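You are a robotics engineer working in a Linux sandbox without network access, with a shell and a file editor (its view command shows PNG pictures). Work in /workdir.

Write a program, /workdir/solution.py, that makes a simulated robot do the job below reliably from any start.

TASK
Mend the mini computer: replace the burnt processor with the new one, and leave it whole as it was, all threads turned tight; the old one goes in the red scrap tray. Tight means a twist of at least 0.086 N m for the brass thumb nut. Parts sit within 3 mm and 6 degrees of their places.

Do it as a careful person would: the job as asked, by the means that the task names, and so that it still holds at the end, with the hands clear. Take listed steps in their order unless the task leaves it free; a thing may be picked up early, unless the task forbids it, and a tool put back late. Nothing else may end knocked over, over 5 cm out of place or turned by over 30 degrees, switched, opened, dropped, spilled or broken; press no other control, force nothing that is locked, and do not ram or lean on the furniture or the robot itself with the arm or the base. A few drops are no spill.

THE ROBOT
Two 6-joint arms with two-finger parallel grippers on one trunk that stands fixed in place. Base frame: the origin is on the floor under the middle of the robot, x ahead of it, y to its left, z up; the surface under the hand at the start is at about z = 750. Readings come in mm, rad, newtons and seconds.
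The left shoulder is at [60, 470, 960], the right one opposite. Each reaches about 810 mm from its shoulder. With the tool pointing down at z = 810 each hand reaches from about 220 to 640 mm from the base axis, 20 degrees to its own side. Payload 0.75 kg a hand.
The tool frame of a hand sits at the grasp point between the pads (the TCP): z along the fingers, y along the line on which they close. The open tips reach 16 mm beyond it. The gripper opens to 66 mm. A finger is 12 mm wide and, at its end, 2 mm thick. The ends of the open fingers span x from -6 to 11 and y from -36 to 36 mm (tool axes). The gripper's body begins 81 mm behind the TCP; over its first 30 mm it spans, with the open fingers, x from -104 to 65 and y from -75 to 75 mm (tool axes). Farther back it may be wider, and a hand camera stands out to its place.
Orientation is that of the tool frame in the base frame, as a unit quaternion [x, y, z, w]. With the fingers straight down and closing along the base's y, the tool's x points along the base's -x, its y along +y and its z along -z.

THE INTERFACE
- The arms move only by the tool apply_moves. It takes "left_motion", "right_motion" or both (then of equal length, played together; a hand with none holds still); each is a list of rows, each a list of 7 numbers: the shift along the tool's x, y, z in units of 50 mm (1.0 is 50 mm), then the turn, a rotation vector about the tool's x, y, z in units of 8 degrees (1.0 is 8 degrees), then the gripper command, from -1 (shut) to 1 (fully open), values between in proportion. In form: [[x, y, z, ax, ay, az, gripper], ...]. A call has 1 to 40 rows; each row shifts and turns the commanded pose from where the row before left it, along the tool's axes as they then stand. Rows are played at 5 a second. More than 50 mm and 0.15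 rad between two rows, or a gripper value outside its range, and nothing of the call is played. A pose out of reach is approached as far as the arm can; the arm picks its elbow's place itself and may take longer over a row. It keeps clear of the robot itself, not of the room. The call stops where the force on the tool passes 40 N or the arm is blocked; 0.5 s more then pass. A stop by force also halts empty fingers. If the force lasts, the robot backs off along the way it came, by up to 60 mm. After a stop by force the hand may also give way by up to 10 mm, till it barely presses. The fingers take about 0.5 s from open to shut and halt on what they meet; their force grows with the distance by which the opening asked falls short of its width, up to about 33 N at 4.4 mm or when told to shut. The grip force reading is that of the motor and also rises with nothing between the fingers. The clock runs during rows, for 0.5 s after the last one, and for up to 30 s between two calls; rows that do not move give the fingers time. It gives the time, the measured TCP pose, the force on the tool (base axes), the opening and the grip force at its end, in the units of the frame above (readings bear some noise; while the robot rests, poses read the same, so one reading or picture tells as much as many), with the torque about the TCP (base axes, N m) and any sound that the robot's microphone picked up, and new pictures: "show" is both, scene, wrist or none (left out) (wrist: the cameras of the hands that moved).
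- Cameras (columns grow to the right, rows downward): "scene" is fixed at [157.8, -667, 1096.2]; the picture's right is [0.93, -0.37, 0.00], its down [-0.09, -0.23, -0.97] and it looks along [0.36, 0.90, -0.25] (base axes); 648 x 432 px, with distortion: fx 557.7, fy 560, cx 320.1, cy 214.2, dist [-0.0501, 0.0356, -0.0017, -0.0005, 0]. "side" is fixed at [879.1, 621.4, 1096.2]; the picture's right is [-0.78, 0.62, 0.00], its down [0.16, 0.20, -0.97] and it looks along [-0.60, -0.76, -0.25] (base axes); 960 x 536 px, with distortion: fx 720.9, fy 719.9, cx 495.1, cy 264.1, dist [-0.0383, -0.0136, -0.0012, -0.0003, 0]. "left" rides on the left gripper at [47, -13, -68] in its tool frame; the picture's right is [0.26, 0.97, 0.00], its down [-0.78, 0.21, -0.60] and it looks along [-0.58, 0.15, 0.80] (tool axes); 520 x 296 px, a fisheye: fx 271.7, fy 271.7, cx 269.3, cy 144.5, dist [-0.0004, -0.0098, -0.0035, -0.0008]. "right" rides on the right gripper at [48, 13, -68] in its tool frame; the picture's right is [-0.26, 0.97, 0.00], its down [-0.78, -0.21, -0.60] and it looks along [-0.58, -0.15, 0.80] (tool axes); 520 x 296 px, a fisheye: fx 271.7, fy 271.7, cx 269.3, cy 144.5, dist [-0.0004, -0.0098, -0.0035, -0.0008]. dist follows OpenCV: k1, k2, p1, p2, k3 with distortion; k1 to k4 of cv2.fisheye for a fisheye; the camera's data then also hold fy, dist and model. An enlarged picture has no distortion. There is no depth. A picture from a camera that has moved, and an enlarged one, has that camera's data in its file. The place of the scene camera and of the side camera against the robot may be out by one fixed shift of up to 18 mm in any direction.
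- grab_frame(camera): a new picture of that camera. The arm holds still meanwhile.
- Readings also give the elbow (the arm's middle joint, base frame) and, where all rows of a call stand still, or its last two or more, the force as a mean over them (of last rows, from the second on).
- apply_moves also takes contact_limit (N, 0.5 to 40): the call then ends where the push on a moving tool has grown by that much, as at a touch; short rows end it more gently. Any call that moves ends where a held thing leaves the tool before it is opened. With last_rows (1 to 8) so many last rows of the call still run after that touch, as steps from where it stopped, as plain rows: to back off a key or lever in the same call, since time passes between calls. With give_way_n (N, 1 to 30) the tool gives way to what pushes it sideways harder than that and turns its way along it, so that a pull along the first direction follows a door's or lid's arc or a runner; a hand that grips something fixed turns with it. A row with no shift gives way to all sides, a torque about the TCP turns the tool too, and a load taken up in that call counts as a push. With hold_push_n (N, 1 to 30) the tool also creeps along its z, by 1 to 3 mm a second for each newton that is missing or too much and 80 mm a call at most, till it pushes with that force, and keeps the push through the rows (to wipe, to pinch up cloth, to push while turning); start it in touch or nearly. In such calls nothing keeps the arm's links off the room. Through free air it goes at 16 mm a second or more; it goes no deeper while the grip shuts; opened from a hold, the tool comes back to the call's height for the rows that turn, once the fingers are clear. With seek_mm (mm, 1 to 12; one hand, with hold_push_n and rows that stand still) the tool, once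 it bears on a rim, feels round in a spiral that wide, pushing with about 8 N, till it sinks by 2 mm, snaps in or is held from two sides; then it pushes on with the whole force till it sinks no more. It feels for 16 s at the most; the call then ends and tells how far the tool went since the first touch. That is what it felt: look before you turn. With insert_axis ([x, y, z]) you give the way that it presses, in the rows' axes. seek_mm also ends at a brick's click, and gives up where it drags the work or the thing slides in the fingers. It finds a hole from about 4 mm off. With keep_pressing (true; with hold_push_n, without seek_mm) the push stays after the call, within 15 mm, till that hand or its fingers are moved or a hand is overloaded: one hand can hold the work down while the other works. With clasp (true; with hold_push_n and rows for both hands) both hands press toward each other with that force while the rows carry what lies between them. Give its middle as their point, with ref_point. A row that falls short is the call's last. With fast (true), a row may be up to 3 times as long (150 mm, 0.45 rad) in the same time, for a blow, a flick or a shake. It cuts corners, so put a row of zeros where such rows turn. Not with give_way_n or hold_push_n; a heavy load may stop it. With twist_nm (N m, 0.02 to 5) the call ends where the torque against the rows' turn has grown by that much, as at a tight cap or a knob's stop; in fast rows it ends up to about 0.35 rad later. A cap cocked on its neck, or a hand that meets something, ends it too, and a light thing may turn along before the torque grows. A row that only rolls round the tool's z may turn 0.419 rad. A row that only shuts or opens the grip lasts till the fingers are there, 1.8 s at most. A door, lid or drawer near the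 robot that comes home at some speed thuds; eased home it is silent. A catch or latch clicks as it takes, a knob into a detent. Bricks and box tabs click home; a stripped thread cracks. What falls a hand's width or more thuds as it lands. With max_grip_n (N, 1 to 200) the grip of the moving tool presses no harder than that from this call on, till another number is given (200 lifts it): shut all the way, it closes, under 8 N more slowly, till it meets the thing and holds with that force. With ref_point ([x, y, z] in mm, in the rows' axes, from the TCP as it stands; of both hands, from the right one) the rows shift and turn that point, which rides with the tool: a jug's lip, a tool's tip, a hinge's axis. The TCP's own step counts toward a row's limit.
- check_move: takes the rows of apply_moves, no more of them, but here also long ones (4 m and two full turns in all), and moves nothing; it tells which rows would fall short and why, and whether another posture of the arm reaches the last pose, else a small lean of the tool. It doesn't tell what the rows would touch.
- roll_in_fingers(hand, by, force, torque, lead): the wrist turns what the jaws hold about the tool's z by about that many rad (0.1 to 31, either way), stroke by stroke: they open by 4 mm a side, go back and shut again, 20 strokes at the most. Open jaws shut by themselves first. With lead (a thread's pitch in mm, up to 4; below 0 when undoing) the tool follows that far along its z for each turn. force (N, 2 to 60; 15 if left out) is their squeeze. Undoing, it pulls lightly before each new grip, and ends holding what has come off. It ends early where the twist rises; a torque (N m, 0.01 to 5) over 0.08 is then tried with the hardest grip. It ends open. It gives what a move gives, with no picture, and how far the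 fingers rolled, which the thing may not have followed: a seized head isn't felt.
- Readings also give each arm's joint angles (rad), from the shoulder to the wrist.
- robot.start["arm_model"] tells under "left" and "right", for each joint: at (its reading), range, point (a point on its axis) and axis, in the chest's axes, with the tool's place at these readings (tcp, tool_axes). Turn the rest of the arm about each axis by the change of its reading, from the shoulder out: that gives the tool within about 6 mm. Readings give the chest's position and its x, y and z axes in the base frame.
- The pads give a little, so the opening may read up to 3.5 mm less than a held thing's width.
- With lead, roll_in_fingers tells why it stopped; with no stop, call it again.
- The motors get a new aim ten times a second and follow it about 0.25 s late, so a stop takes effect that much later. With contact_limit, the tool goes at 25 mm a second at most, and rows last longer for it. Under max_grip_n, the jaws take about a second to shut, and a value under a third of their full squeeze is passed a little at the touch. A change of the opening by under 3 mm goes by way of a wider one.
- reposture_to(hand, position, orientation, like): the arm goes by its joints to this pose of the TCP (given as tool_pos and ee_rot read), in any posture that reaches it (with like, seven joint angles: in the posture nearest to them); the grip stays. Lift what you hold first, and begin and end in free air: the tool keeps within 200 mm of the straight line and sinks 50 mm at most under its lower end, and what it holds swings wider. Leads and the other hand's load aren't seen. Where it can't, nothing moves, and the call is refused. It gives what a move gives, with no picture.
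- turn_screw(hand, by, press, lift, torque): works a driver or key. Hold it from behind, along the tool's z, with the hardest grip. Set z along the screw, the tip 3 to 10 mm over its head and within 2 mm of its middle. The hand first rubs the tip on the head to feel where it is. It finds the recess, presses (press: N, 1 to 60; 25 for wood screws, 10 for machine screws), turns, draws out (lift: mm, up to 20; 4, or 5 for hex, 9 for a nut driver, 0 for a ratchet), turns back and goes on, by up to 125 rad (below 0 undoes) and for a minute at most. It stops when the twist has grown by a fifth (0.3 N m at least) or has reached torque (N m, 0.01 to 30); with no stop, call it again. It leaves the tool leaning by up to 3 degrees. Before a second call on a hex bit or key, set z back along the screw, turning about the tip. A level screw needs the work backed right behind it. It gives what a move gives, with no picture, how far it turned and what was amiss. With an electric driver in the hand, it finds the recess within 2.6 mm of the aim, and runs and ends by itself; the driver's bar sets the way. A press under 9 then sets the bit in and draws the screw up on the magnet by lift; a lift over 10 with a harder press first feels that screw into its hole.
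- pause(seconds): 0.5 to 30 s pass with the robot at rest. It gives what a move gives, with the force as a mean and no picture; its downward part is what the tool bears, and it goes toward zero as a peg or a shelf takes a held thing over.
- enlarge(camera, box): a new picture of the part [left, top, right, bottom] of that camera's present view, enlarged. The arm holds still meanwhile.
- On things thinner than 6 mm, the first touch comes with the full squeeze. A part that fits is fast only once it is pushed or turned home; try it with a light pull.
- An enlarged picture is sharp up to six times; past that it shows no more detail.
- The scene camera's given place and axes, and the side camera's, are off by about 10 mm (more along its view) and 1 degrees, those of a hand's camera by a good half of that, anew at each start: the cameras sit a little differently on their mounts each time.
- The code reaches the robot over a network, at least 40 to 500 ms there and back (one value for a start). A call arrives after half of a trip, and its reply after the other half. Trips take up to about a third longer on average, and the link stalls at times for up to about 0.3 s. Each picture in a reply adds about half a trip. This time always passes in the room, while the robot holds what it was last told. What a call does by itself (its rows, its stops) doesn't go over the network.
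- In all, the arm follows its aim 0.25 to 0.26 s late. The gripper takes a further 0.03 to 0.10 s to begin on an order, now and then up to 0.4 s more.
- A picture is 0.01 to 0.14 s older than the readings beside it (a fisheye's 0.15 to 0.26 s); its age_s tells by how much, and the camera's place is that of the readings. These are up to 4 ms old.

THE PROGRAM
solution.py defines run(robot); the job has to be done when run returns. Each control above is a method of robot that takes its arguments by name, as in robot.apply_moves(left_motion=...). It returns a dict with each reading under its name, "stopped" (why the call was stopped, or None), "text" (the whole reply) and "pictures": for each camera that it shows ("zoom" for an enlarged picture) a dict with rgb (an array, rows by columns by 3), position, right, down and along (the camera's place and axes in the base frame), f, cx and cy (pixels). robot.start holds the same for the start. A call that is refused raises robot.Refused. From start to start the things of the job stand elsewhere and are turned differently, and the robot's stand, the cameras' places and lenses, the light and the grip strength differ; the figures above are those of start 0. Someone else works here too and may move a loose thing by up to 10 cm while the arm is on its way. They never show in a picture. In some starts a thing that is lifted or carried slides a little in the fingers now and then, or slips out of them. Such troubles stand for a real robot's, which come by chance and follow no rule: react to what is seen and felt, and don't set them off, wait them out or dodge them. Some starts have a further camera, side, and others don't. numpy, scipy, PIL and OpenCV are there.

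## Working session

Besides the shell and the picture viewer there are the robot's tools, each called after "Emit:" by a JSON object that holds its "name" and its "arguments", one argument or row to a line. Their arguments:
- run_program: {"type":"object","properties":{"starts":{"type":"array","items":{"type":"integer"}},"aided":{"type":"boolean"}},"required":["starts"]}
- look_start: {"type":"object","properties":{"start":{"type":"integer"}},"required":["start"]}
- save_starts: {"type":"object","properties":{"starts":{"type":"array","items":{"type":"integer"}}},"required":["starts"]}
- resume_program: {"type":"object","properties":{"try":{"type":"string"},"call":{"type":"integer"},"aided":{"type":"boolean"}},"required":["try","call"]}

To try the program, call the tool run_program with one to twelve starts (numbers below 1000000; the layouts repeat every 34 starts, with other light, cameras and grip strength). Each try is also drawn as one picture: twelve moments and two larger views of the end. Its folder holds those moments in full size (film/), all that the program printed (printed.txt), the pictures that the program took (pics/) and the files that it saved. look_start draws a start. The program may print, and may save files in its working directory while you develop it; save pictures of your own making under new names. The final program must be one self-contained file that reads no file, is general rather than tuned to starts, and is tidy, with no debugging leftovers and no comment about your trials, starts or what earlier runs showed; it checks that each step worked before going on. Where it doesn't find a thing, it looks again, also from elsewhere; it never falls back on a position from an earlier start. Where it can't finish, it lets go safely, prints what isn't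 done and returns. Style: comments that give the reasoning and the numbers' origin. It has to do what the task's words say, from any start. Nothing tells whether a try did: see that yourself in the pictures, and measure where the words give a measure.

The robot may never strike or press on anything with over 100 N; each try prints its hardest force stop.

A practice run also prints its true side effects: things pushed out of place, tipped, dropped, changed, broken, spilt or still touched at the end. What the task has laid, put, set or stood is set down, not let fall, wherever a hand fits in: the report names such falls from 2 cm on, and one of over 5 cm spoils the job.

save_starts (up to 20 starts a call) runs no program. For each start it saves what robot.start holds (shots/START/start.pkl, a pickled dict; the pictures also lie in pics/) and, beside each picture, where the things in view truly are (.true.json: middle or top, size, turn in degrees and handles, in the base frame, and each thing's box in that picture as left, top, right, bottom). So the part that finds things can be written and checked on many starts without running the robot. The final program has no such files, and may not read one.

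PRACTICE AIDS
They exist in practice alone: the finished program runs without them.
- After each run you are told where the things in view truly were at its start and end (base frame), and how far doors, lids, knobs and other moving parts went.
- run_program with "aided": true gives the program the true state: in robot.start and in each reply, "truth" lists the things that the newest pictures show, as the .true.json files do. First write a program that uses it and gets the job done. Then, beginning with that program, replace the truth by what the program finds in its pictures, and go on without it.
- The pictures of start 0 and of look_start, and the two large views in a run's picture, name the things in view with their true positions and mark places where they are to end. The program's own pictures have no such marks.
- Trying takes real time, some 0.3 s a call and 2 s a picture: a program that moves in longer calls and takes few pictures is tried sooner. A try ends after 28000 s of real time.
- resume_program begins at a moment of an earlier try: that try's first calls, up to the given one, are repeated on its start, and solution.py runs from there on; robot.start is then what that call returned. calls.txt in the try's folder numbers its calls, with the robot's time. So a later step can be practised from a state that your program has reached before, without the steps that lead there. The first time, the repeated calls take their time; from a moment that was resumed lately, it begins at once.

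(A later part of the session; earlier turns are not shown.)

Emit:
{"name": "run_program", "arguments": {
  "starts": [204,205,206,207,208,209,210,211,212,213,214,215]
}}

```text
start 204: the program ran to its end; ended at 921 s after 668 calls; force stops 1, the hardest at 40 N; side effects: none; picture: runs/033_start204/film.png
truly, at the start (base frame, mm): opened mini computer middle [471.0, 51.0, 787.0], turned -78.0 degrees; new processor middle [424.0, 281.0, 764.0], turned -105.0 degrees; finned heat sink middle [471.0, 51.0, 786.0], turned -78.0 degrees; blue clamp bar middle [471.0, 51.0, 800.0], turned -78.0 degrees; fan bracket middle [471.0, 51.0, 814.0], turned -78.0 degrees; red scrap tray top [515.0, -160.0, 754.0], turned -90.0 degrees; chip rest middle [424.0, 281.0, 756.0], turned -105.0 degrees; red scrap tray middle [515.0, -160.0, 761.0], turned -90.0 degrees
truly, at the end (base frame, mm): opened mini computer middle [471.0, 56.0, 787.0], turned -75.0 degrees; new processor middle [471.0, 56.0, 773.0], turned -75.0 degrees; finned heat sink middle [471.0, 57.0, 786.0], turned -75.0 degrees; blue clamp bar middle [471.0, 56.0, 800.0], turned -75.0 degrees; fan bracket middle [471.0, 56.0, 814.0], turned -75.0 degrees; burnt processor middle [513.0, -155.0, 756.0], turned -55.0 degrees; red scrap tray top [513.0, -157.0, 754.0], turned -90.0 degrees; chip rest middle [424.0, 281.0, 756.0], turned -105.0 degrees; red scrap tray middle [513.0, -157.0, 761.0], turned -90.0 degrees
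truly, parts that move: tools drawer slides from 0 (shut) to 380 (open) mm: 0 at the start, 0 to 0 on the way, 0 at the end; kitchen scale tare button slides from 0 (shut) to 2 (open) mm: -0 at the start, -0 to -0 on the way, -0 at the end; cables drawer slides from 0 (shut) to 380 (open) mm: 0 at the start, 0 to 0 on the way, 0 at the end; drives drawer slides from 0 (shut) to 380 (open) mm: 0 at the start, 0 to 0 on the way, 0 at the end
done
sim 921.3 pics 177 real 1575 cpu 71 MB 238

start 205: the program ran to its end; ended at 1171 s after 680 calls; force stops 0; side effects: none; picture: runs/033_start205/film.png
truly, at the start (base frame, mm): opened mini computer middle [419.0, -42.0, 787.0], turned -133.0 degrees; new processor middle [385.0, 161.0, 764.0], turned -116.0 degrees; finned heat sink middle [419.0, -42.0, 786.0], turned -133.0 degrees; blue clamp bar middle [419.0, -42.0, 800.0], turned -133.0 degrees; brass thumb nut middle [450.0, -8.0, 809.0], turned -133.0 degrees; brass thumb nut middle [388.0, -76.0, 809.0], turned -133.0 degrees; fan bracket middle [419.0, -42.0, 814.0], turned -133.0 degrees; red scrap tray top [465.0, -260.0, 754.0], turned -90.0 degrees; chip rest middle [385.0, 161.0, 756.0], turned -116.0 degrees; red scrap tray middle [465.0, -260.0, 761.0], turned -90.0 degrees; kitchen scale tare button middle [634.0, -290.0, 769.0], slid to -0.0 (shut 0.0, open 2.0); microfibre cloth middle [663.0, 38.0, 753.0]; tools drawer middle [494.0, -90.0, 587.0], slid to 0.0 (shut 0.0, open 380.0)
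truly, at the end (base frame, mm): opened mini computer middle [429.0, -28.0, 787.0], turned -123.0 degrees; new processor middle [429.0, -28.0, 773.0], turned -122.0 degrees; finned heat sink middle [428.0, -28.0, 786.0], turned -123.0 degrees; blue clamp bar middle [429.0, -27.0, 800.0], turned -123.0 degrees; brass thumb nut middle [454.0, 11.0, 809.0], turned -57.0 degrees; brass thumb nut middle [404.0, -67.0, 809.0], turned -65.0 degrees; fan bracket middle [429.0, -28.0, 814.0], turned -122.0 degrees; burnt processor middle [465.0, -253.0, 756.0], turned 117.0 degrees; red scrap tray top [463.0, -256.0, 754.0], turned -90.0 degrees; red scrap tray middle [463.0, -256.0, 761.0], turned -90.0 degrees; chip rest middle [388.0, 163.0, 756.0], turned -114.0 degrees; kitchen scale tare button middle [634.0, -290.0, 769.0], slid to -0.0 (shut 0.0, open 2.0); laptop bottom cover middle [660.0, 343.0, 752.0], turned -95.0 degrees
truly, parts that move: kitchen scale tare button slides from 0 (shut) to 2 (open) mm: -0 at the start, -0 to -0 on the way, -0 at the end; tools drawer slides from 0 (shut) to 380 (open) mm: 0 at the start, 0 to 0 on the way, 0 at the end; cables drawer slides from 0 (shut) to 380 (open) mm: 0 at the start, 0 to 0 on the way, 0 at the end; drives drawer slides from 0 (shut) to 380 (open) mm: 0 at the start, 0 to 0 on the way, 0 at the end
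done
sim 1170.5 pics 177 real 1799 cpu 65 MB 251

start 206: the program ran to its end; ended at 890 s after 644 calls; force stops 0; side effects: none; picture: runs/033_start206/film.png
truly, at the start (base frame, mm): opened mini computer middle [469.0, 30.0, 787.0], turned -108.0 degrees; new processor middle [400.0, 189.0, 764.0], turned -74.0 degrees; finned heat sink middle [469.0, 30.0, 786.0], turned -108.0 degrees; blue clamp bar middle [469.0, 30.0, 800.0], turned -108.0 degrees; fan bracket middle [469.0, 30.0, 814.0], turned -108.0 degrees; red scrap tray top [465.0, -210.0, 754.0], turned -90.0 degrees; red scrap tray middle [465.0, -210.0, 761.0], turned -90.0 degrees; chip rest middle [400.0, 189.0, 756.0], turned -74.0 degrees; kitchen scale tare button middle [634.0, -240.0, 769.0], slid to -0.0 (shut 0.0, open 2.0)
truly, at the end (base frame, mm): opened mini computer middle [451.0, 13.0, 787.0], turned -111.0 degrees; new processor middle [451.0, 13.0, 773.0], turned -111.0 degrees; finned heat sink middle [451.0, 13.0, 786.0], turned -111.0 degrees; blue clamp bar middle [451.0, 13.0, 800.0], turned -112.0 degrees; fan bracket middle [451.0, 13.0, 814.0], turned -111.0 degrees; burnt processor middle [464.0, -204.0, 756.0], turned -58.0 degrees; red scrap tray top [465.0, -203.0, 754.0], turned -90.0 degrees; chip rest middle [398.0, 191.0, 756.0], turned -73.0 degrees; red scrap tray middle [465.0, -203.0, 761.0], turned -90.0 degrees; laptop bottom cover middle [660.0, 393.0, 752.0], turned -95.0 degrees; kitchen scale tare button middle [634.0, -240.0, 769.0], slid to -0.0 (shut 0.0, open 2.0)
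truly, parts that move: kitchen scale tare button slides from 0 (shut) to 2 (open) mm: -0 at the start, -0 to -0 on the way, -0 at the end; fume fan switch slides from 0 (shut) to 12 (open) mm: 0 at the start, 0 to 0 on the way, 0 at the end
done
sim 889.8 pics 170 real 1521 cpu 68 MB 245

start 207: the program ran to its end; ended at 1426 s after 776 calls; force stops 2, the hardest at 40 N; side effects: none; picture: runs/033_start207/film.png
truly, at the start (base frame, mm): opened mini computer middle [452.0, 75.0, 787.0], turned -149.0 degrees; new processor middle [406.0, 260.0, 764.0], turned -79.0 degrees; finned heat sink middle [452.0, 75.0, 786.0], turned -149.0 degrees; blue clamp bar middle [452.0, 75.0, 800.0], turned -149.0 degrees; brass thumb nut middle [492.0, 99.0, 809.0], turned -149.0 degrees; brass thumb nut middle [413.0, 51.0, 809.0], turned -149.0 degrees; fan bracket middle [452.0, 75.0, 814.0], turned -149.0 degrees; red scrap tray top [465.0, -160.0, 754.0], turned -90.0 degrees; red scrap tray middle [465.0, -160.0, 761.0], turned -90.0 degrees; kitchen scale tare button middle [634.0, -190.0, 769.0], slid to -0.0 (shut 0.0, open 2.0); chip rest middle [406.0, 260.0, 756.0], turned -79.0 degrees; kitchen scale middle [720.0, -135.0, 759.0], turned -90.0 degrees; tools drawer middle [494.0, 10.0, 587.0], slid to 0.0 (shut 0.0, open 380.0); microfibre cloth middle [663.0, 138.0, 753.0]
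truly, at the end (base frame, mm): opened mini computer middle [438.0, 77.0, 787.0], turned -151.0 degrees; new processor middle [438.0, 77.0, 773.0], turned -151.0 degrees; finned heat sink middle [438.0, 78.0, 786.0], turned -151.0 degrees; blue clamp bar middle [438.0, 78.0, 800.0], turned -151.0 degrees; brass thumb nut middle [478.0, 100.0, 809.0], turned -154.0 degrees; brass thumb nut middle [398.0, 55.0, 809.0], turned -48.0 degrees; fan bracket middle [438.0, 77.0, 814.0], turned -151.0 degrees; burnt processor middle [463.0, -153.0, 756.0], turned 128.0 degrees; red scrap tray top [463.0, -155.0, 754.0], turned -90.0 degrees; chip rest middle [406.0, 260.0, 756.0], turned -79.0 degrees; red scrap tray middle [463.0, -155.0, 761.0], turned -90.0 degrees; laptop bottom cover middle [660.0, 443.0, 752.0], turned -95.0 degrees
truly, parts that move: kitchen scale tare button slides from 0 (shut) to 2 (open) mm: -0 at the start, -0 to -0 on the way, -0 at the end; tools drawer slides from 0 (shut) to 380 (open) mm: 0 at the start, 0 to 0 on the way, 0 at the end; cables drawer slides from 0 (shut) to 380 (open) mm: 0 at the start, 0 to 0 on the way, 0 at the end; drives drawer slides from 0 (shut) to 380 (open) mm: 0 at the start, 0 to 0 on the way, 0 at the end
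done
sim 1425.7 pics 223 real 2092 cpu 115 MB 342

start 208: the program ran to its end; ended at 1021 s after 645 calls; force stops 0; side effects: none; picture: runs/033_start208/film.png
truly, at the start (base frame, mm): opened mini computer middle [425.0, 152.0, 787.0], turned -79.0 degrees; new processor middle [322.0, 311.0, 764.0], turned -119.0 degrees; finned heat sink middle [425.0, 152.0, 786.0], turned -79.0 degrees; blue clamp bar middle [425.0, 152.0, 800.0], turned -79.0 degrees; fan bracket middle [425.0, 152.0, 814.0], turned -79.0 degrees; red scrap tray top [415.0, -60.0, 754.0], turned -90.0 degrees; red scrap tray middle [415.0, -60.0, 761.0], turned -90.0 degrees; chip rest middle [322.0, 311.0, 756.0], turned -119.0 degrees; kitchen scale tare button middle [584.0, -90.0, 769.0], slid to -0.0 (shut 0.0, open 2.0); microfibre cloth middle [613.0, 238.0, 753.0]; kitchen scale middle [670.0, -35.0, 759.0], turned -90.0 degrees; laptop bottom cover middle [610.0, 543.0, 752.0], turned -95.0 degrees
truly, at the end (base frame, mm): opened mini computer middle [411.0, 160.0, 787.0], turned -81.0 degrees; new processor middle [411.0, 160.0, 773.0], turned -81.0 degrees; finned heat sink middle [410.0, 160.0, 786.0], turned -81.0 degrees; blue clamp bar middle [410.0, 160.0, 800.0], turned -81.0 degrees; fan bracket middle [411.0, 160.0, 814.0], turned -81.0 degrees; burnt processor middle [415.0, -59.0, 756.0], turned -41.0 degrees; red scrap tray top [415.0, -60.0, 754.0], turned -90.0 degrees; chip rest middle [322.0, 311.0, 756.0], turned -119.0 degrees; laptop bottom cover middle [610.0, 543.0, 752.0], turned -95.0 degrees; microfibre cloth middle [613.0, 238.0, 753.0]
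truly, parts that move: kitchen scale tare button slides from 0 (shut) to 2 (open) mm: -0 at the start, -0 to -0 on the way, -0 at the end; fume fan switch slides from 0 (shut) to 12 (open) mm: 0 at the start, 0 to 0 on the way, 0 at the end; fume fan rotor turns from 0 (shut) to 360 (open) degrees: -0 at the start, -0 to -0 on the way, -0 at the end
done
sim 1020.9 pics 179 real 1663 cpu 74 MB 228

start 209: the program ran to its end; ended at 889 s after 614 calls; force stops 0; side effects: none; picture: runs/033_start209/film.png
truly, at the start (base frame, mm): opened mini computer middle [451.0, 179.0, 787.0], turned -99.0 degrees; new processor middle [391.0, 360.0, 764.0], turned -91.0 degrees; finned heat sink middle [451.0, 179.0, 786.0], turned -99.0 degrees; blue clamp bar middle [451.0, 179.0, 800.0], turned -99.0 degrees; fan bracket middle [451.0, 179.0, 814.0], turned -99.0 degrees; red scrap tray top [465.0, -60.0, 754.0], turned -90.0 degrees; chip rest middle [391.0, 360.0, 756.0], turned -91.0 degrees; red scrap tray middle [465.0, -60.0, 761.0], turned -90.0 degrees; microfibre cloth middle [663.0, 238.0, 753.0]; kitchen scale tare button middle [634.0, -90.0, 769.0], slid to -0.0 (shut 0.0, open 2.0)
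truly, at the end (base frame, mm): opened mini computer middle [438.0, 188.0, 787.0], turned -97.0 degrees; new processor middle [438.0, 188.0, 773.0], turned -98.0 degrees; finned heat sink middle [438.0, 188.0, 786.0], turned -98.0 degrees; blue clamp bar middle [438.0, 188.0, 800.0], turned -98.0 degrees; fan bracket middle [438.0, 188.0, 814.0], turned -97.0 degrees; burnt processor middle [463.0, -53.0, 756.0], turned -45.0 degrees; red scrap tray top [460.0, -54.0, 754.0], turned -90.0 degrees; chip rest middle [391.0, 360.0, 756.0], turned -91.0 degrees; laptop bottom cover middle [660.0, 543.0, 752.0], turned -95.0 degrees
truly, parts that move: kitchen scale tare button slides from 0 (shut) to 2 (open) mm: -0 at the start, -0 to -0 on the way, -0 at the end; tools drawer slides from 0 (shut) to 380 (open) mm: 0 at the start, 0 to 0 on the way, 0 at the end; cables drawer slides from 0 (shut) to 380 (open) mm: 0 at the start, 0 to 0 on the way, 0 at the end; fume fan switch slides from 0 (shut) to 12 (open) mm: 0 at the start, 0 to 0 on the way, 0 at the end; drives drawer slides from 0 (shut) to 380 (open) mm: 0 at the start, 0 to 0 on the way, 0 at the end
done
sim 888.8 pics 164 real 1533 cpu 66 MB 231

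start 210: the program ran to its end; ended at 1061 s after 616 calls; force stops 0; side effects: none; picture: runs/033_start210/film.png
truly, at the start (base frame, mm): opened mini computer middle [441.0, 93.0, 787.0], turned -103.0 degrees; new processor middle [391.0, 302.0, 764.0], turned -92.0 degrees; finned heat sink middle [441.0, 93.0, 786.0], turned -103.0 degrees; blue clamp bar middle [441.0, 93.0, 800.0], turned -103.0 degrees; fan bracket middle [441.0, 93.0, 814.0], turned -103.0 degrees; red scrap tray top [465.0, -110.0, 754.0], turned -90.0 degrees; red scrap tray middle [465.0, -110.0, 761.0], turned -90.0 degrees; chip rest middle [391.0, 302.0, 756.0], turned -92.0 degrees; kitchen scale tare button middle [634.0, -140.0, 769.0], slid to -0.0 (shut 0.0, open 2.0); kitchen scale middle [720.0, -85.0, 759.0], turned -90.0 degrees
truly, at the end (base frame, mm): opened mini computer middle [436.0, 99.0, 787.0], turned -100.0 degrees; new processor middle [436.0, 98.0, 773.0], turned -100.0 degrees; finned heat sink middle [436.0, 99.0, 786.0], turned -100.0 degrees; blue clamp bar middle [436.0, 99.0, 800.0], turned -101.0 degrees; fan bracket middle [436.0, 99.0, 814.0], turned -100.0 degrees; burnt processor middle [467.0, -106.0, 756.0], turned -138.0 degrees; red scrap tray top [464.0, -109.0, 754.0], turned -90.0 degrees; chip rest middle [391.0, 302.0, 756.0], turned -92.0 degrees; laptop bottom cover middle [660.0, 493.0, 752.0], turned -95.0 degrees; red scrap tray middle [464.0, -109.0, 761.0], turned -90.0 degrees
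truly, parts that move: kitchen scale tare button slides from 0 (shut) to 2 (open) mm: -0 at the start, -0 to -0 on the way, -0 at the end; cables drawer slides from 0 (shut) to 380 (open) mm: 0 at the start, 0 to 0 on the way, 0 at the end; drives drawer slides from 0 (shut) to 380 (open) mm: 0 at the start, 0 to 0 on the way, 0 at the end; fume fan switch slides from 0 (shut) to 12 (open) mm: 0 at the start, 0 to 0 on the way, 0 at the end
done
sim 1060.5 pics 161 real 1630 cpu 55 MB 234

start 211: the program ran to its end; ended at 997 s after 671 calls; force stops 0; side effects: none; picture: runs/033_start211/film.png
truly, at the start (base frame, mm): opened mini computer middle [461.0, 72.0, 787.0], turned -98.0 degrees; new processor middle [492.0, 271.0, 764.0], turned -58.0 degrees; finned heat sink middle [461.0, 72.0, 786.0], turned -98.0 degrees; blue clamp bar middle [461.0, 72.0, 800.0], turned -98.0 degrees; fan bracket middle [461.0, 72.0, 814.0], turned -98.0 degrees; red scrap tray top [515.0, -160.0, 754.0], turned -90.0 degrees; red scrap tray middle [515.0, -160.0, 761.0], turned -90.0 degrees; chip rest middle [492.0, 271.0, 756.0], turned -58.0 degrees; kitchen scale tare button middle [684.0, -190.0, 769.0], slid to -0.0 (shut 0.0, open 2.0)
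truly, at the end (base frame, mm): opened mini computer middle [464.0, 72.0, 787.0], turned -94.0 degrees; new processor middle [464.0, 72.0, 773.0], turned -94.0 degrees; finned heat sink middle [463.0, 72.0, 786.0], turned -94.0 degrees; blue clamp bar middle [464.0, 71.0, 800.0], turned -94.0 degrees; fan bracket middle [464.0, 72.0, 814.0], turned -94.0 degrees; burnt processor middle [513.0, -154.0, 756.0], turned -147.0 degrees; red scrap tray top [513.0, -156.0, 754.0], turned -90.0 degrees; chip rest middle [492.0, 270.0, 756.0], turned -58.0 degrees; red scrap tray middle [513.0, -156.0, 761.0], turned -90.0 degrees
truly, parts that move: kitchen scale tare button slides from 0 (shut) to 2 (open) mm: -0 at the start, -0 to -0 on the way, -0 at the end; cables drawer slides from 0 (shut) to 380 (open) mm: 0 at the start, 0 to 0 on the way, 0 at the end; drives drawer slides from 0 (shut) to 380 (open) mm: 0 at the start, 0 to 0 on the way, 0 at the end; fume fan switch slides from 0 (shut) to 12 (open) mm: 0 at the start, 0 to 0 on the way, 0 at the end
done
sim 996.9 pics 179 real 1630 cpu 75 MB 320

start 212: the program ran to its end; ended at 1212 s after 760 calls; force stops 0; side effects: none; picture: runs/033_start212/film.png
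truly, at the start (base frame, mm): opened mini computer middle [459.0, -49.0, 787.0], turned -64.0 degrees; new processor middle [451.0, 173.0, 764.0], turned -83.0 degrees; finned heat sink middle [459.0, -49.0, 786.0], turned -64.0 degrees; blue clamp bar middle [459.0, -49.0, 800.0], turned -64.0 degrees; brass thumb nut middle [439.0, -8.0, 809.0], turned -64.0 degrees; fan bracket middle [459.0, -49.0, 814.0], turned -64.0 degrees; red scrap tray top [515.0, -260.0, 754.0], turned -90.0 degrees; red scrap tray middle [515.0, -260.0, 761.0], turned -90.0 degrees; chip rest middle [451.0, 173.0, 756.0], turned -83.0 degrees
truly, at the end (base frame, mm): opened mini computer middle [473.0, -41.0, 787.0], turned -65.0 degrees; new processor middle [473.0, -41.0, 773.0], turned -65.0 degrees; finned heat sink middle [472.0, -41.0, 786.0], turned -65.0 degrees; blue clamp bar middle [472.0, -41.0, 800.0], turned -66.0 degrees; brass thumb nut middle [453.0, 1.0, 809.0], turned -100.0 degrees; fan bracket middle [473.0, -41.0, 814.0], turned -65.0 degrees; burnt processor middle [516.0, -256.0, 756.0], turned -67.0 degrees; red scrap tray top [514.0, -255.0, 754.0], turned -90.0 degrees; red scrap tray middle [514.0, -255.0, 761.0], turned -90.0 degrees; chip rest middle [454.0, 173.0, 756.0], turned -83.0 degrees; kitchen scale tare button middle [684.0, -290.0, 769.0], slid to -0.0 (shut 0.0, open 2.0)
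truly, parts that move: kitchen scale tare button slides from 0 (shut) to 2 (open) mm: -0 at the start, -0 to -0 on the way, -0 at the end; cables drawer slides from 0 (shut) to 380 (open) mm: 0 at the start, 0 to 0 on the way, 0 at the end; fume fan switch slides from 0 (shut) to 12 (open) mm: 0 at the start, 0 to 0 on the way, 0 at the end; drives drawer slides from 0 (shut) to 380 (open) mm: 0 at the start, 0 to 0 on the way, 0 at the end
done
sim 1211.5 pics 197 real 1979 cpu 84 MB 314

start 213: the program ran to its end; ended at 994 s after 695 calls; force stops 0; side effects: none; picture: runs/033_start213/film.png
truly, at the start (base frame, mm): opened mini computer middle [329.0, 122.0, 787.0], turned -91.0 degrees; new processor middle [470.0, 255.0, 764.0], turned -84.0 degrees; finned heat sink middle [329.0, 122.0, 786.0], turned -91.0 degrees; blue clamp bar middle [329.0, 122.0, 800.0], turned -91.0 degrees; fan bracket middle [329.0, 122.0, 814.0], turned -91.0 degrees; red scrap tray top [415.0, -110.0, 754.0], turned -90.0 degrees; red scrap tray middle [415.0, -110.0, 761.0], turned -90.0 degrees; kitchen scale tare button middle [584.0, -140.0, 769.0], slid to -0.0 (shut 0.0, open 2.0); chip rest middle [470.0, 255.0, 756.0], turned -84.0 degrees; kitchen scale middle [670.0, -85.0, 759.0], turned -90.0 degrees; microfibre cloth middle [613.0, 188.0, 753.0]
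truly, at the end (base frame, mm): opened mini computer middle [325.0, 124.0, 787.0], turned -87.0 degrees; new processor middle [325.0, 124.0, 773.0], turned -87.0 degrees; finned heat sink middle [325.0, 124.0, 786.0], turned -88.0 degrees; blue clamp bar middle [325.0, 124.0, 800.0], turned -88.0 degrees; fan bracket middle [325.0, 124.0, 814.0], turned -87.0 degrees; burnt processor middle [402.0, -100.0, 756.0], turned -28.0 degrees; red scrap tray top [415.0, -110.0, 754.0], turned -90.0 degrees; chip rest middle [470.0, 255.0, 756.0], turned -84.0 degrees; laptop bottom cover middle [610.0, 493.0, 752.0], turned -95.0 degrees; red scrap tray middle [415.0, -110.0, 761.0], turned -90.0 degrees
truly, parts that move: kitchen scale tare button slides from 0 (shut) to 2 (open) mm: -0 at the start, -0 to -0 on the way, -0 at the end; fume fan switch slides from 0 (shut) to 12 (open) mm: 0 at the start, 0 to 0 on the way, 0 at the end; fume fan rotor turns from 0 (shut) to 360 (open) degrees: -0 at the start, -0 to -0 on the way, -0 at the end
done
sim 994.0 pics 189 real 1713 cpu 87 MB 330

start 214: the program ran to its end; ended at 1063 s after 671 calls; force stops 0; side effects: none; picture: runs/033_start214/film.png
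truly, at the start (base frame, mm): opened mini computer middle [333.0, 13.0, 787.0], turned -91.0 degrees; new processor middle [381.0, 189.0, 764.0], turned -109.0 degrees; finned heat sink middle [333.0, 13.0, 786.0], turned -91.0 degrees; blue clamp bar middle [333.0, 13.0, 800.0], turned -91.0 degrees; fan bracket middle [333.0, 13.0, 814.0], turned -91.0 degrees; red scrap tray top [396.0, -162.0, 754.0], turned -174.0 degrees; red scrap tray middle [396.0, -162.0, 761.0], turned -174.0 degrees; chip rest middle [381.0, 189.0, 756.0], turned -109.0 degrees; kitchen scale tare button middle [584.0, -290.0, 769.0], slid to -0.0 (shut 0.0, open 2.0); microfibre cloth middle [613.0, 38.0, 753.0]; kitchen scale middle [670.0, -235.0, 759.0], turned -90.0 degrees
truly, at the end (base frame, mm): opened mini computer middle [335.0, 27.0, 787.0], turned -87.0 degrees; new processor middle [335.0, 26.0, 773.0], turned -87.0 degrees; finned heat sink middle [335.0, 27.0, 786.0], turned -87.0 degrees; blue clamp bar middle [335.0, 26.0, 800.0], turned -88.0 degrees; fan bracket middle [335.0, 27.0, 814.0], turned -87.0 degrees; burnt processor middle [395.0, -159.0, 756.0], turned -47.0 degrees; red scrap tray top [395.0, -160.0, 754.0], turned -174.0 degrees; chip rest middle [381.0, 189.0, 756.0], turned -109.0 degrees; kitchen scale tare button middle [584.0, -290.0, 769.0], slid to -0.0 (shut 0.0, open 2.0); red scrap tray middle [395.0, -160.0, 761.0], turned -174.0 degrees; laptop bottom cover middle [610.0, 343.0, 752.0], turned -95.0 degrees
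truly, parts that move: kitchen scale tare button slides from 0 (shut) to 2 (open) mm: -0 at the start, -0 to -0 on the way, -0 at the end; fume fan rotor turns from 0 (shut) to 360 (open) degrees: -0 at the start, -0 to -0 on the way, -0 at the end; fume fan switch slides from 0 (shut) to 12 (open) mm: 0 at the start, 0 to 0 on the way, 0 at the end
done
sim 1063.0 pics 186 real 1720 cpu 89 MB 347

start 215: the program ran to its end; ended at 1418 s after 862 calls; force stops 6, the hardest at 47 N; side effects: none; picture: runs/033_start215/film.png
truly, at the start (base frame, mm): opened mini computer middle [430.0, 44.0, 787.0], turned -79.0 degrees; new processor middle [453.0, 220.0, 764.0], turned -105.0 degrees; finned heat sink middle [430.0, 44.0, 786.0], turned -79.0 degrees; blue clamp bar middle [430.0, 44.0, 800.0], turned -79.0 degrees; brass thumb nut middle [439.0, -1.0, 809.0], turned -79.0 degrees; fan bracket middle [430.0, 44.0, 814.0], turned -79.0 degrees; red scrap tray top [515.0, -210.0, 754.0], turned -90.0 degrees; chip rest middle [453.0, 220.0, 756.0], turned -105.0 degrees; red scrap tray middle [515.0, -210.0, 761.0], turned -90.0 degrees; microfibre cloth middle [713.0, 88.0, 753.0]; kitchen scale tare button middle [684.0, -240.0, 769.0], slid to -0.0 (shut 0.0, open 2.0)
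truly, at the end (base frame, mm): opened mini computer middle [473.0, 358.0, 799.0], turned -46.0 degrees; new processor middle [474.0, 359.0, 785.0], turned -46.0 degrees; finned heat sink middle [473.0, 358.0, 798.0], turned -46.0 degrees; blue clamp bar middle [474.0, 358.0, 812.0], turned -45.0 degrees; brass thumb nut middle [441.0, 391.0, 821.0], turned -111.0 degrees; brass thumb nut middle [505.0, 325.0, 820.0], turned 84.0 degrees; fan bracket middle [470.0, 403.0, 757.0], turned -12.0 degrees; burnt processor middle [352.0, 292.0, 752.0], turned -15.0 degrees; red scrap tray top [515.0, -210.0, 754.0], turned -90.0 degrees; laptop bottom cover middle [710.0, 393.0, 752.0], turned -95.0 degrees; chip rest middle [446.0, 283.0, 756.0], turned -117.0 degrees; bit holder cover middle [859.0, 473.0, 794.0], turned -90.0 degrees; mains adapter middle [888.0, 320.0, 765.0], turned -93.0 degrees; 2.8 mm flat screwdriver bit middle [868.0, 533.0, 808.0], turned -90.0 degrees; 3.0 mm cross screwdriver bit middle [873.0, 527.0, 808.0], turned -90.0 degrees; 2.6 mm cross screwdriver bit middle [868.0, 541.0, 808.0], turned -90.0 degrees
truly, parts that move: kitchen scale tare button slides from 0 (shut) to 2 (open) mm: -0 at the start, -0 to -0 on the way, -0 at the end; tools drawer slides from 0 (shut) to 380 (open) mm: 0 at the start, 0 to 0 on the way, 0 at the end; orange screwdriver's swivel cap turns from 0 (shut) to 360 (open) degrees: 0 at the start, 0 to 0 on the way, 0 at the end
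FAILED 16 put in the fan bracket
sim 1417.2 pics 257 real 2272 cpu 209 MB 355
```

```bash
cd /workdir; for d in runs/033_start*; do echo $d; grep -E "PRINT|heard|left the tool|force" $d/log.txt | grep -vE "pop|snap" | cut -c1-220; done
```

```text
runs/033_start204
  ## 599 apply_moves {} ['stopped in row 4 (left hand): the force on the tool passed its limit at 40 N (the readings are from after the stop); the commanded pose is now the measured one']
  TROUBLE the left arm was stopped: stopped in row 4 (left hand): the force on the tool passed its limit at 40 N (the readings are from after the stop); the commanded pose is now the measured one
 PRINT Setback: the left arm was stopped: stopped in row 4 (left hand): the force on the tool passed its limit at 40 N (the readings are from after the stop); the commanded pose is now the measured one.
runs/033_start205
runs/033_start206
runs/033_start207
   ## 209 apply_moves {} ['stopped in row 8 (left hand): the held thing left the tool; the commanded pose is now the measured one']
   TROUBLE the left arm was stopped: stopped in row 8 (left hand): the held thing left the tool; the commanded pose is now the measured one
  TROUBLE the left arm was stopped: stopped in row 8 (left hand): the held thing left the tool; the commanded pose is now the measured one
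 PRINT Setback: the left arm was stopped: stopped in row 8 (left hand): the held thing left the tool; the commanded pose is now the measured one.
  ## 275 apply_moves {} ['stopped in row 13 (left hand): the held thing left the tool; the commanded pose is now the measured one']
  TROUBLE the left arm was stopped: stopped in row 13 (left hand): the held thing left the tool; the commanded pose is now the measured one
 PRINT Setback: the left arm was stopped: stopped in row 13 (left hand): the held thing left the tool; the commanded pose is now the measured one.
 PRINT Setback: the fingers didn't close on the new processor.
  ## 350 apply_moves {} ['stopped in row 1 (left hand): the force on the tool passed its limit at 40 N (the readings are from after the stop); the commanded pose is now the measured one']
 PRINT Setback: the new processor doesn't go onto its seat.
   ## 432 apply_moves {} ['stopped in row 4 (left hand): the force on the tool passed its limit at 40 N (the readings are from after the stop); the commanded pose is now the measured one']
runs/033_start208
 PRINT Setback: the heat sink doesn't go all the way down.
runs/033_start209
runs/033_start210
runs/033_start211
 PRINT Setback: a thumb nut isn't seen where it should be.
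runs/033_start212
 PRINT Setback: a thumb nut isn't seen where it should be.
runs/033_start213
 PRINT Setback: the fingers didn't close on the burnt processor.
 PRINT Setback: the fingers didn't close on the burnt processor.
  ## 553 apply_moves {'twist_nm': 0.13} ['stopped in row 6 (left hand): the held thing left the tool; the commanded pose is now the measured one']
  ## 581 apply_moves {} ['stopped in row 7 (left hand): the held thing left the tool; the commanded pose is now the measured one']
  TROUBLE the left arm was stopped: stopped in row 7 (left hand): the held thing left the tool; the commanded pose is now the measured one
 PRINT Setback: the left arm was stopped: stopped in row 7 (left hand): the held thing left the tool; the commanded pose is now the measured one.
  ## 672 apply_moves {} ['stopped in row 5 (right hand): the held thing left the tool; the commanded pose is now the measured one']
  TROUBLE the right arm was stopped: stopped in row 5 (right hand): the held thing left the tool; the commanded pose is now the measured one
 PRINT Setback: the right arm was stopped: stopped in row 5 (right hand): the held thing left the tool; the commanded pose is now the measured one.
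runs/033_start214
  ## 491 apply_moves {'twist_nm': 0.13} ['stopped in row 9 (left hand): the held thing left the tool; the commanded pose is now the measured one']
  ## 500 apply_moves {'twist_nm': 0.13} ['stopped in row 3 (left hand): the held thing left the tool; the commanded pose is now the measured one']
  ## 509 apply_moves {'twist_nm': 0.13} ['stopped in row 5 (left hand): the held thing left the tool; the commanded pose is now the measured one']
 PRINT Setback: the burnt processor isn't seen where it should be.
 PRINT Setback: the right arm can't reach [461.  21. 781.].
 PRINT Setback: the right arm can't reach [465.  30. 767.].
runs/033_start215
 PRINT Setback: a thumb nut isn't seen where it should be.
  ## 554 apply_moves {'twist_nm': 0.13} ['stopped in row 10 (left hand): the held thing left the tool; the commanded pose is now the measured one']
 PRINT Setback: the fingers didn't close on the thumb nut.
   ## 584 apply_moves {} ['stopped in row 9 (left hand): the force on the tool passed its limit at 40 N (the readings are from after the stop); the commanded pose is now the measured one']
   TROUBLE the left arm was stopped: stopped in row 9 (left hand): the force on the tool passed its limit at 40 N (the readings are from after the stop); the commanded pose is now the measured one
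  TROUBLE the left arm was stopped: stopped in row 9 (left hand): the force on the tool passed its limit at 40 N (the readings are from after the stop); the commanded pose is now the measured one
 PRINT Setback: the left arm was stopped: stopped in row 9 (left hand): the force on the tool passed its limit at 40 N (the readings are from after the stop); the commanded pose is now the measured one.
   ## 588 apply_moves {} ['stopped in row 7 (left hand): the force on the tool passed its limit at 47 N (the readings are from after the stop); the commanded pose is now the measured one']
   TROUBLE the left arm was stopped: stopped in row 7 (left hand): the force on the tool passed its limit at 47 N (the readings are from after the stop); the commanded pose is now the measured one
  TROUBLE the left arm was stopped: stopped in row 7 (left hand): the force on the tool passed its limit at 47 N (the readings are from after the stop); the commanded pose is now the measured one
 PRINT Setback: the left arm was stopped: stopped in row 7 (left hand): the force on the tool passed its limit at 47 N (the readings are from after the stop); the commanded pose is now the measured one.
   ## 592 apply_moves {} ['stopped in row 4 (left hand): the force on the tool passed its limit at 45 N (the readings are from after the stop); the commanded pose is now the measured one']
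   TROUBLE the left arm was stopped: stopped in row 4 (left hand): the force on the tool passed its limit at 45 N (the readings are from after the stop); the commanded pose is now the measured one
  TROUBLE the left arm was stopped: stopped in row 4 (left hand): the force on the tool passed its limit at 45 N (the readings are from after the stop); the commanded pose is now the measured one
 PRINT Setback: the left arm was stopped: stopped in row 4 (left hand): the force on the tool passed its limit at 45 N (the readings are from after the stop); the commanded pose is now the measured one.
   ## 596 apply_moves {} ['stopped in row 4 (left hand): the force on the tool passed its limit at 46 N (the readings are from after the stop); the commanded pose is now the measured one']
   TROUBLE the left arm was stopped: stopped in row 4 (left hand): the force on the tool passed its limit at 46 N (the readings are from after the stop); the commanded pose is now the measured one
  TROUBLE the left arm was stopped: stopped in row 4 (left hand): the force on the tool passed its limit at 46 N (the readings are from after the stop); the commanded pose is now the measured one
 PRINT Setback: the left arm was stopped: stopped in row 4 (left hand): the force on the tool passed its limit at 46 N (the readings are from after the stop); the commanded pose is now the measured one.
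   ## 602 apply_moves {} ['stopped in row 8 (left hand): the held thing left the tool; the commanded pose is now the measured one']
   TROUBLE the left arm was stopped: stopped in row 8 (left hand): the held thing left the tool; the commanded pose is now the measured one
  TROUBLE the left arm was stopped: stopped in row 8 (left hand): the held thing left the tool; the commanded pose is now the measured one
 PRINT Setback: the left arm was stopped: stopped in row 8 (left hand): the held thing left the tool; the commanded pose is now the measured one.
  ## 637 apply_moves {'twist_nm': 0.13} ['stopped in row 7 (left hand): the held thing left the tool; the commanded pose is now the measured one']
 PRINT Setback: a thumb nut isn't seen where it should be.
   ## 659 apply_moves {} ['stopped in row 4 (left hand): the force on the tool passed its limit at 40 N (the readings are from after the stop); the commanded pose is now the measured one']
  ## 665 apply_moves {} ['stopped in row 5 (left hand): the force on the tool passed its limit at 43 N (the readings are from after the stop); the commanded pose is now the measured one']
  TROUBLE the left arm was stopped: stopped in row 5 (left hand): the force on the tool passed its limit at 43 N (the readings are from after the stop); the commanded pose is now the measured one
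 PRINT Setback: the left arm was stopped: stopped in row 5 (left hand): the force on the tool passed its limit at 43 N (the readings are from after the stop); the commanded pose is now the measured one.
 PRINT Setback: the left hand can't get at the fan bracket.
 PRINT Setback: the left arm can't reach [656. 378. 830.].
 PRINT Setback: the fingers didn't close on the fan bracket.
 PRINT Setback: the left hand doesn't reach the fan bracket.
 PRINT Setback: the left hand doesn't reach the fan bracket.
 PRINT Setback: the left hand doesn't reach the fan bracket.
 PRINT Setback: the left hand doesn't reach the fan bracket.
 PRINT Setback: the left hand doesn't reach the fan bracket.
 PRINT Setback: the left hand doesn't reach the fan bracket.
 PRINT Setback: the left hand doesn't reach the fan bracket.
```

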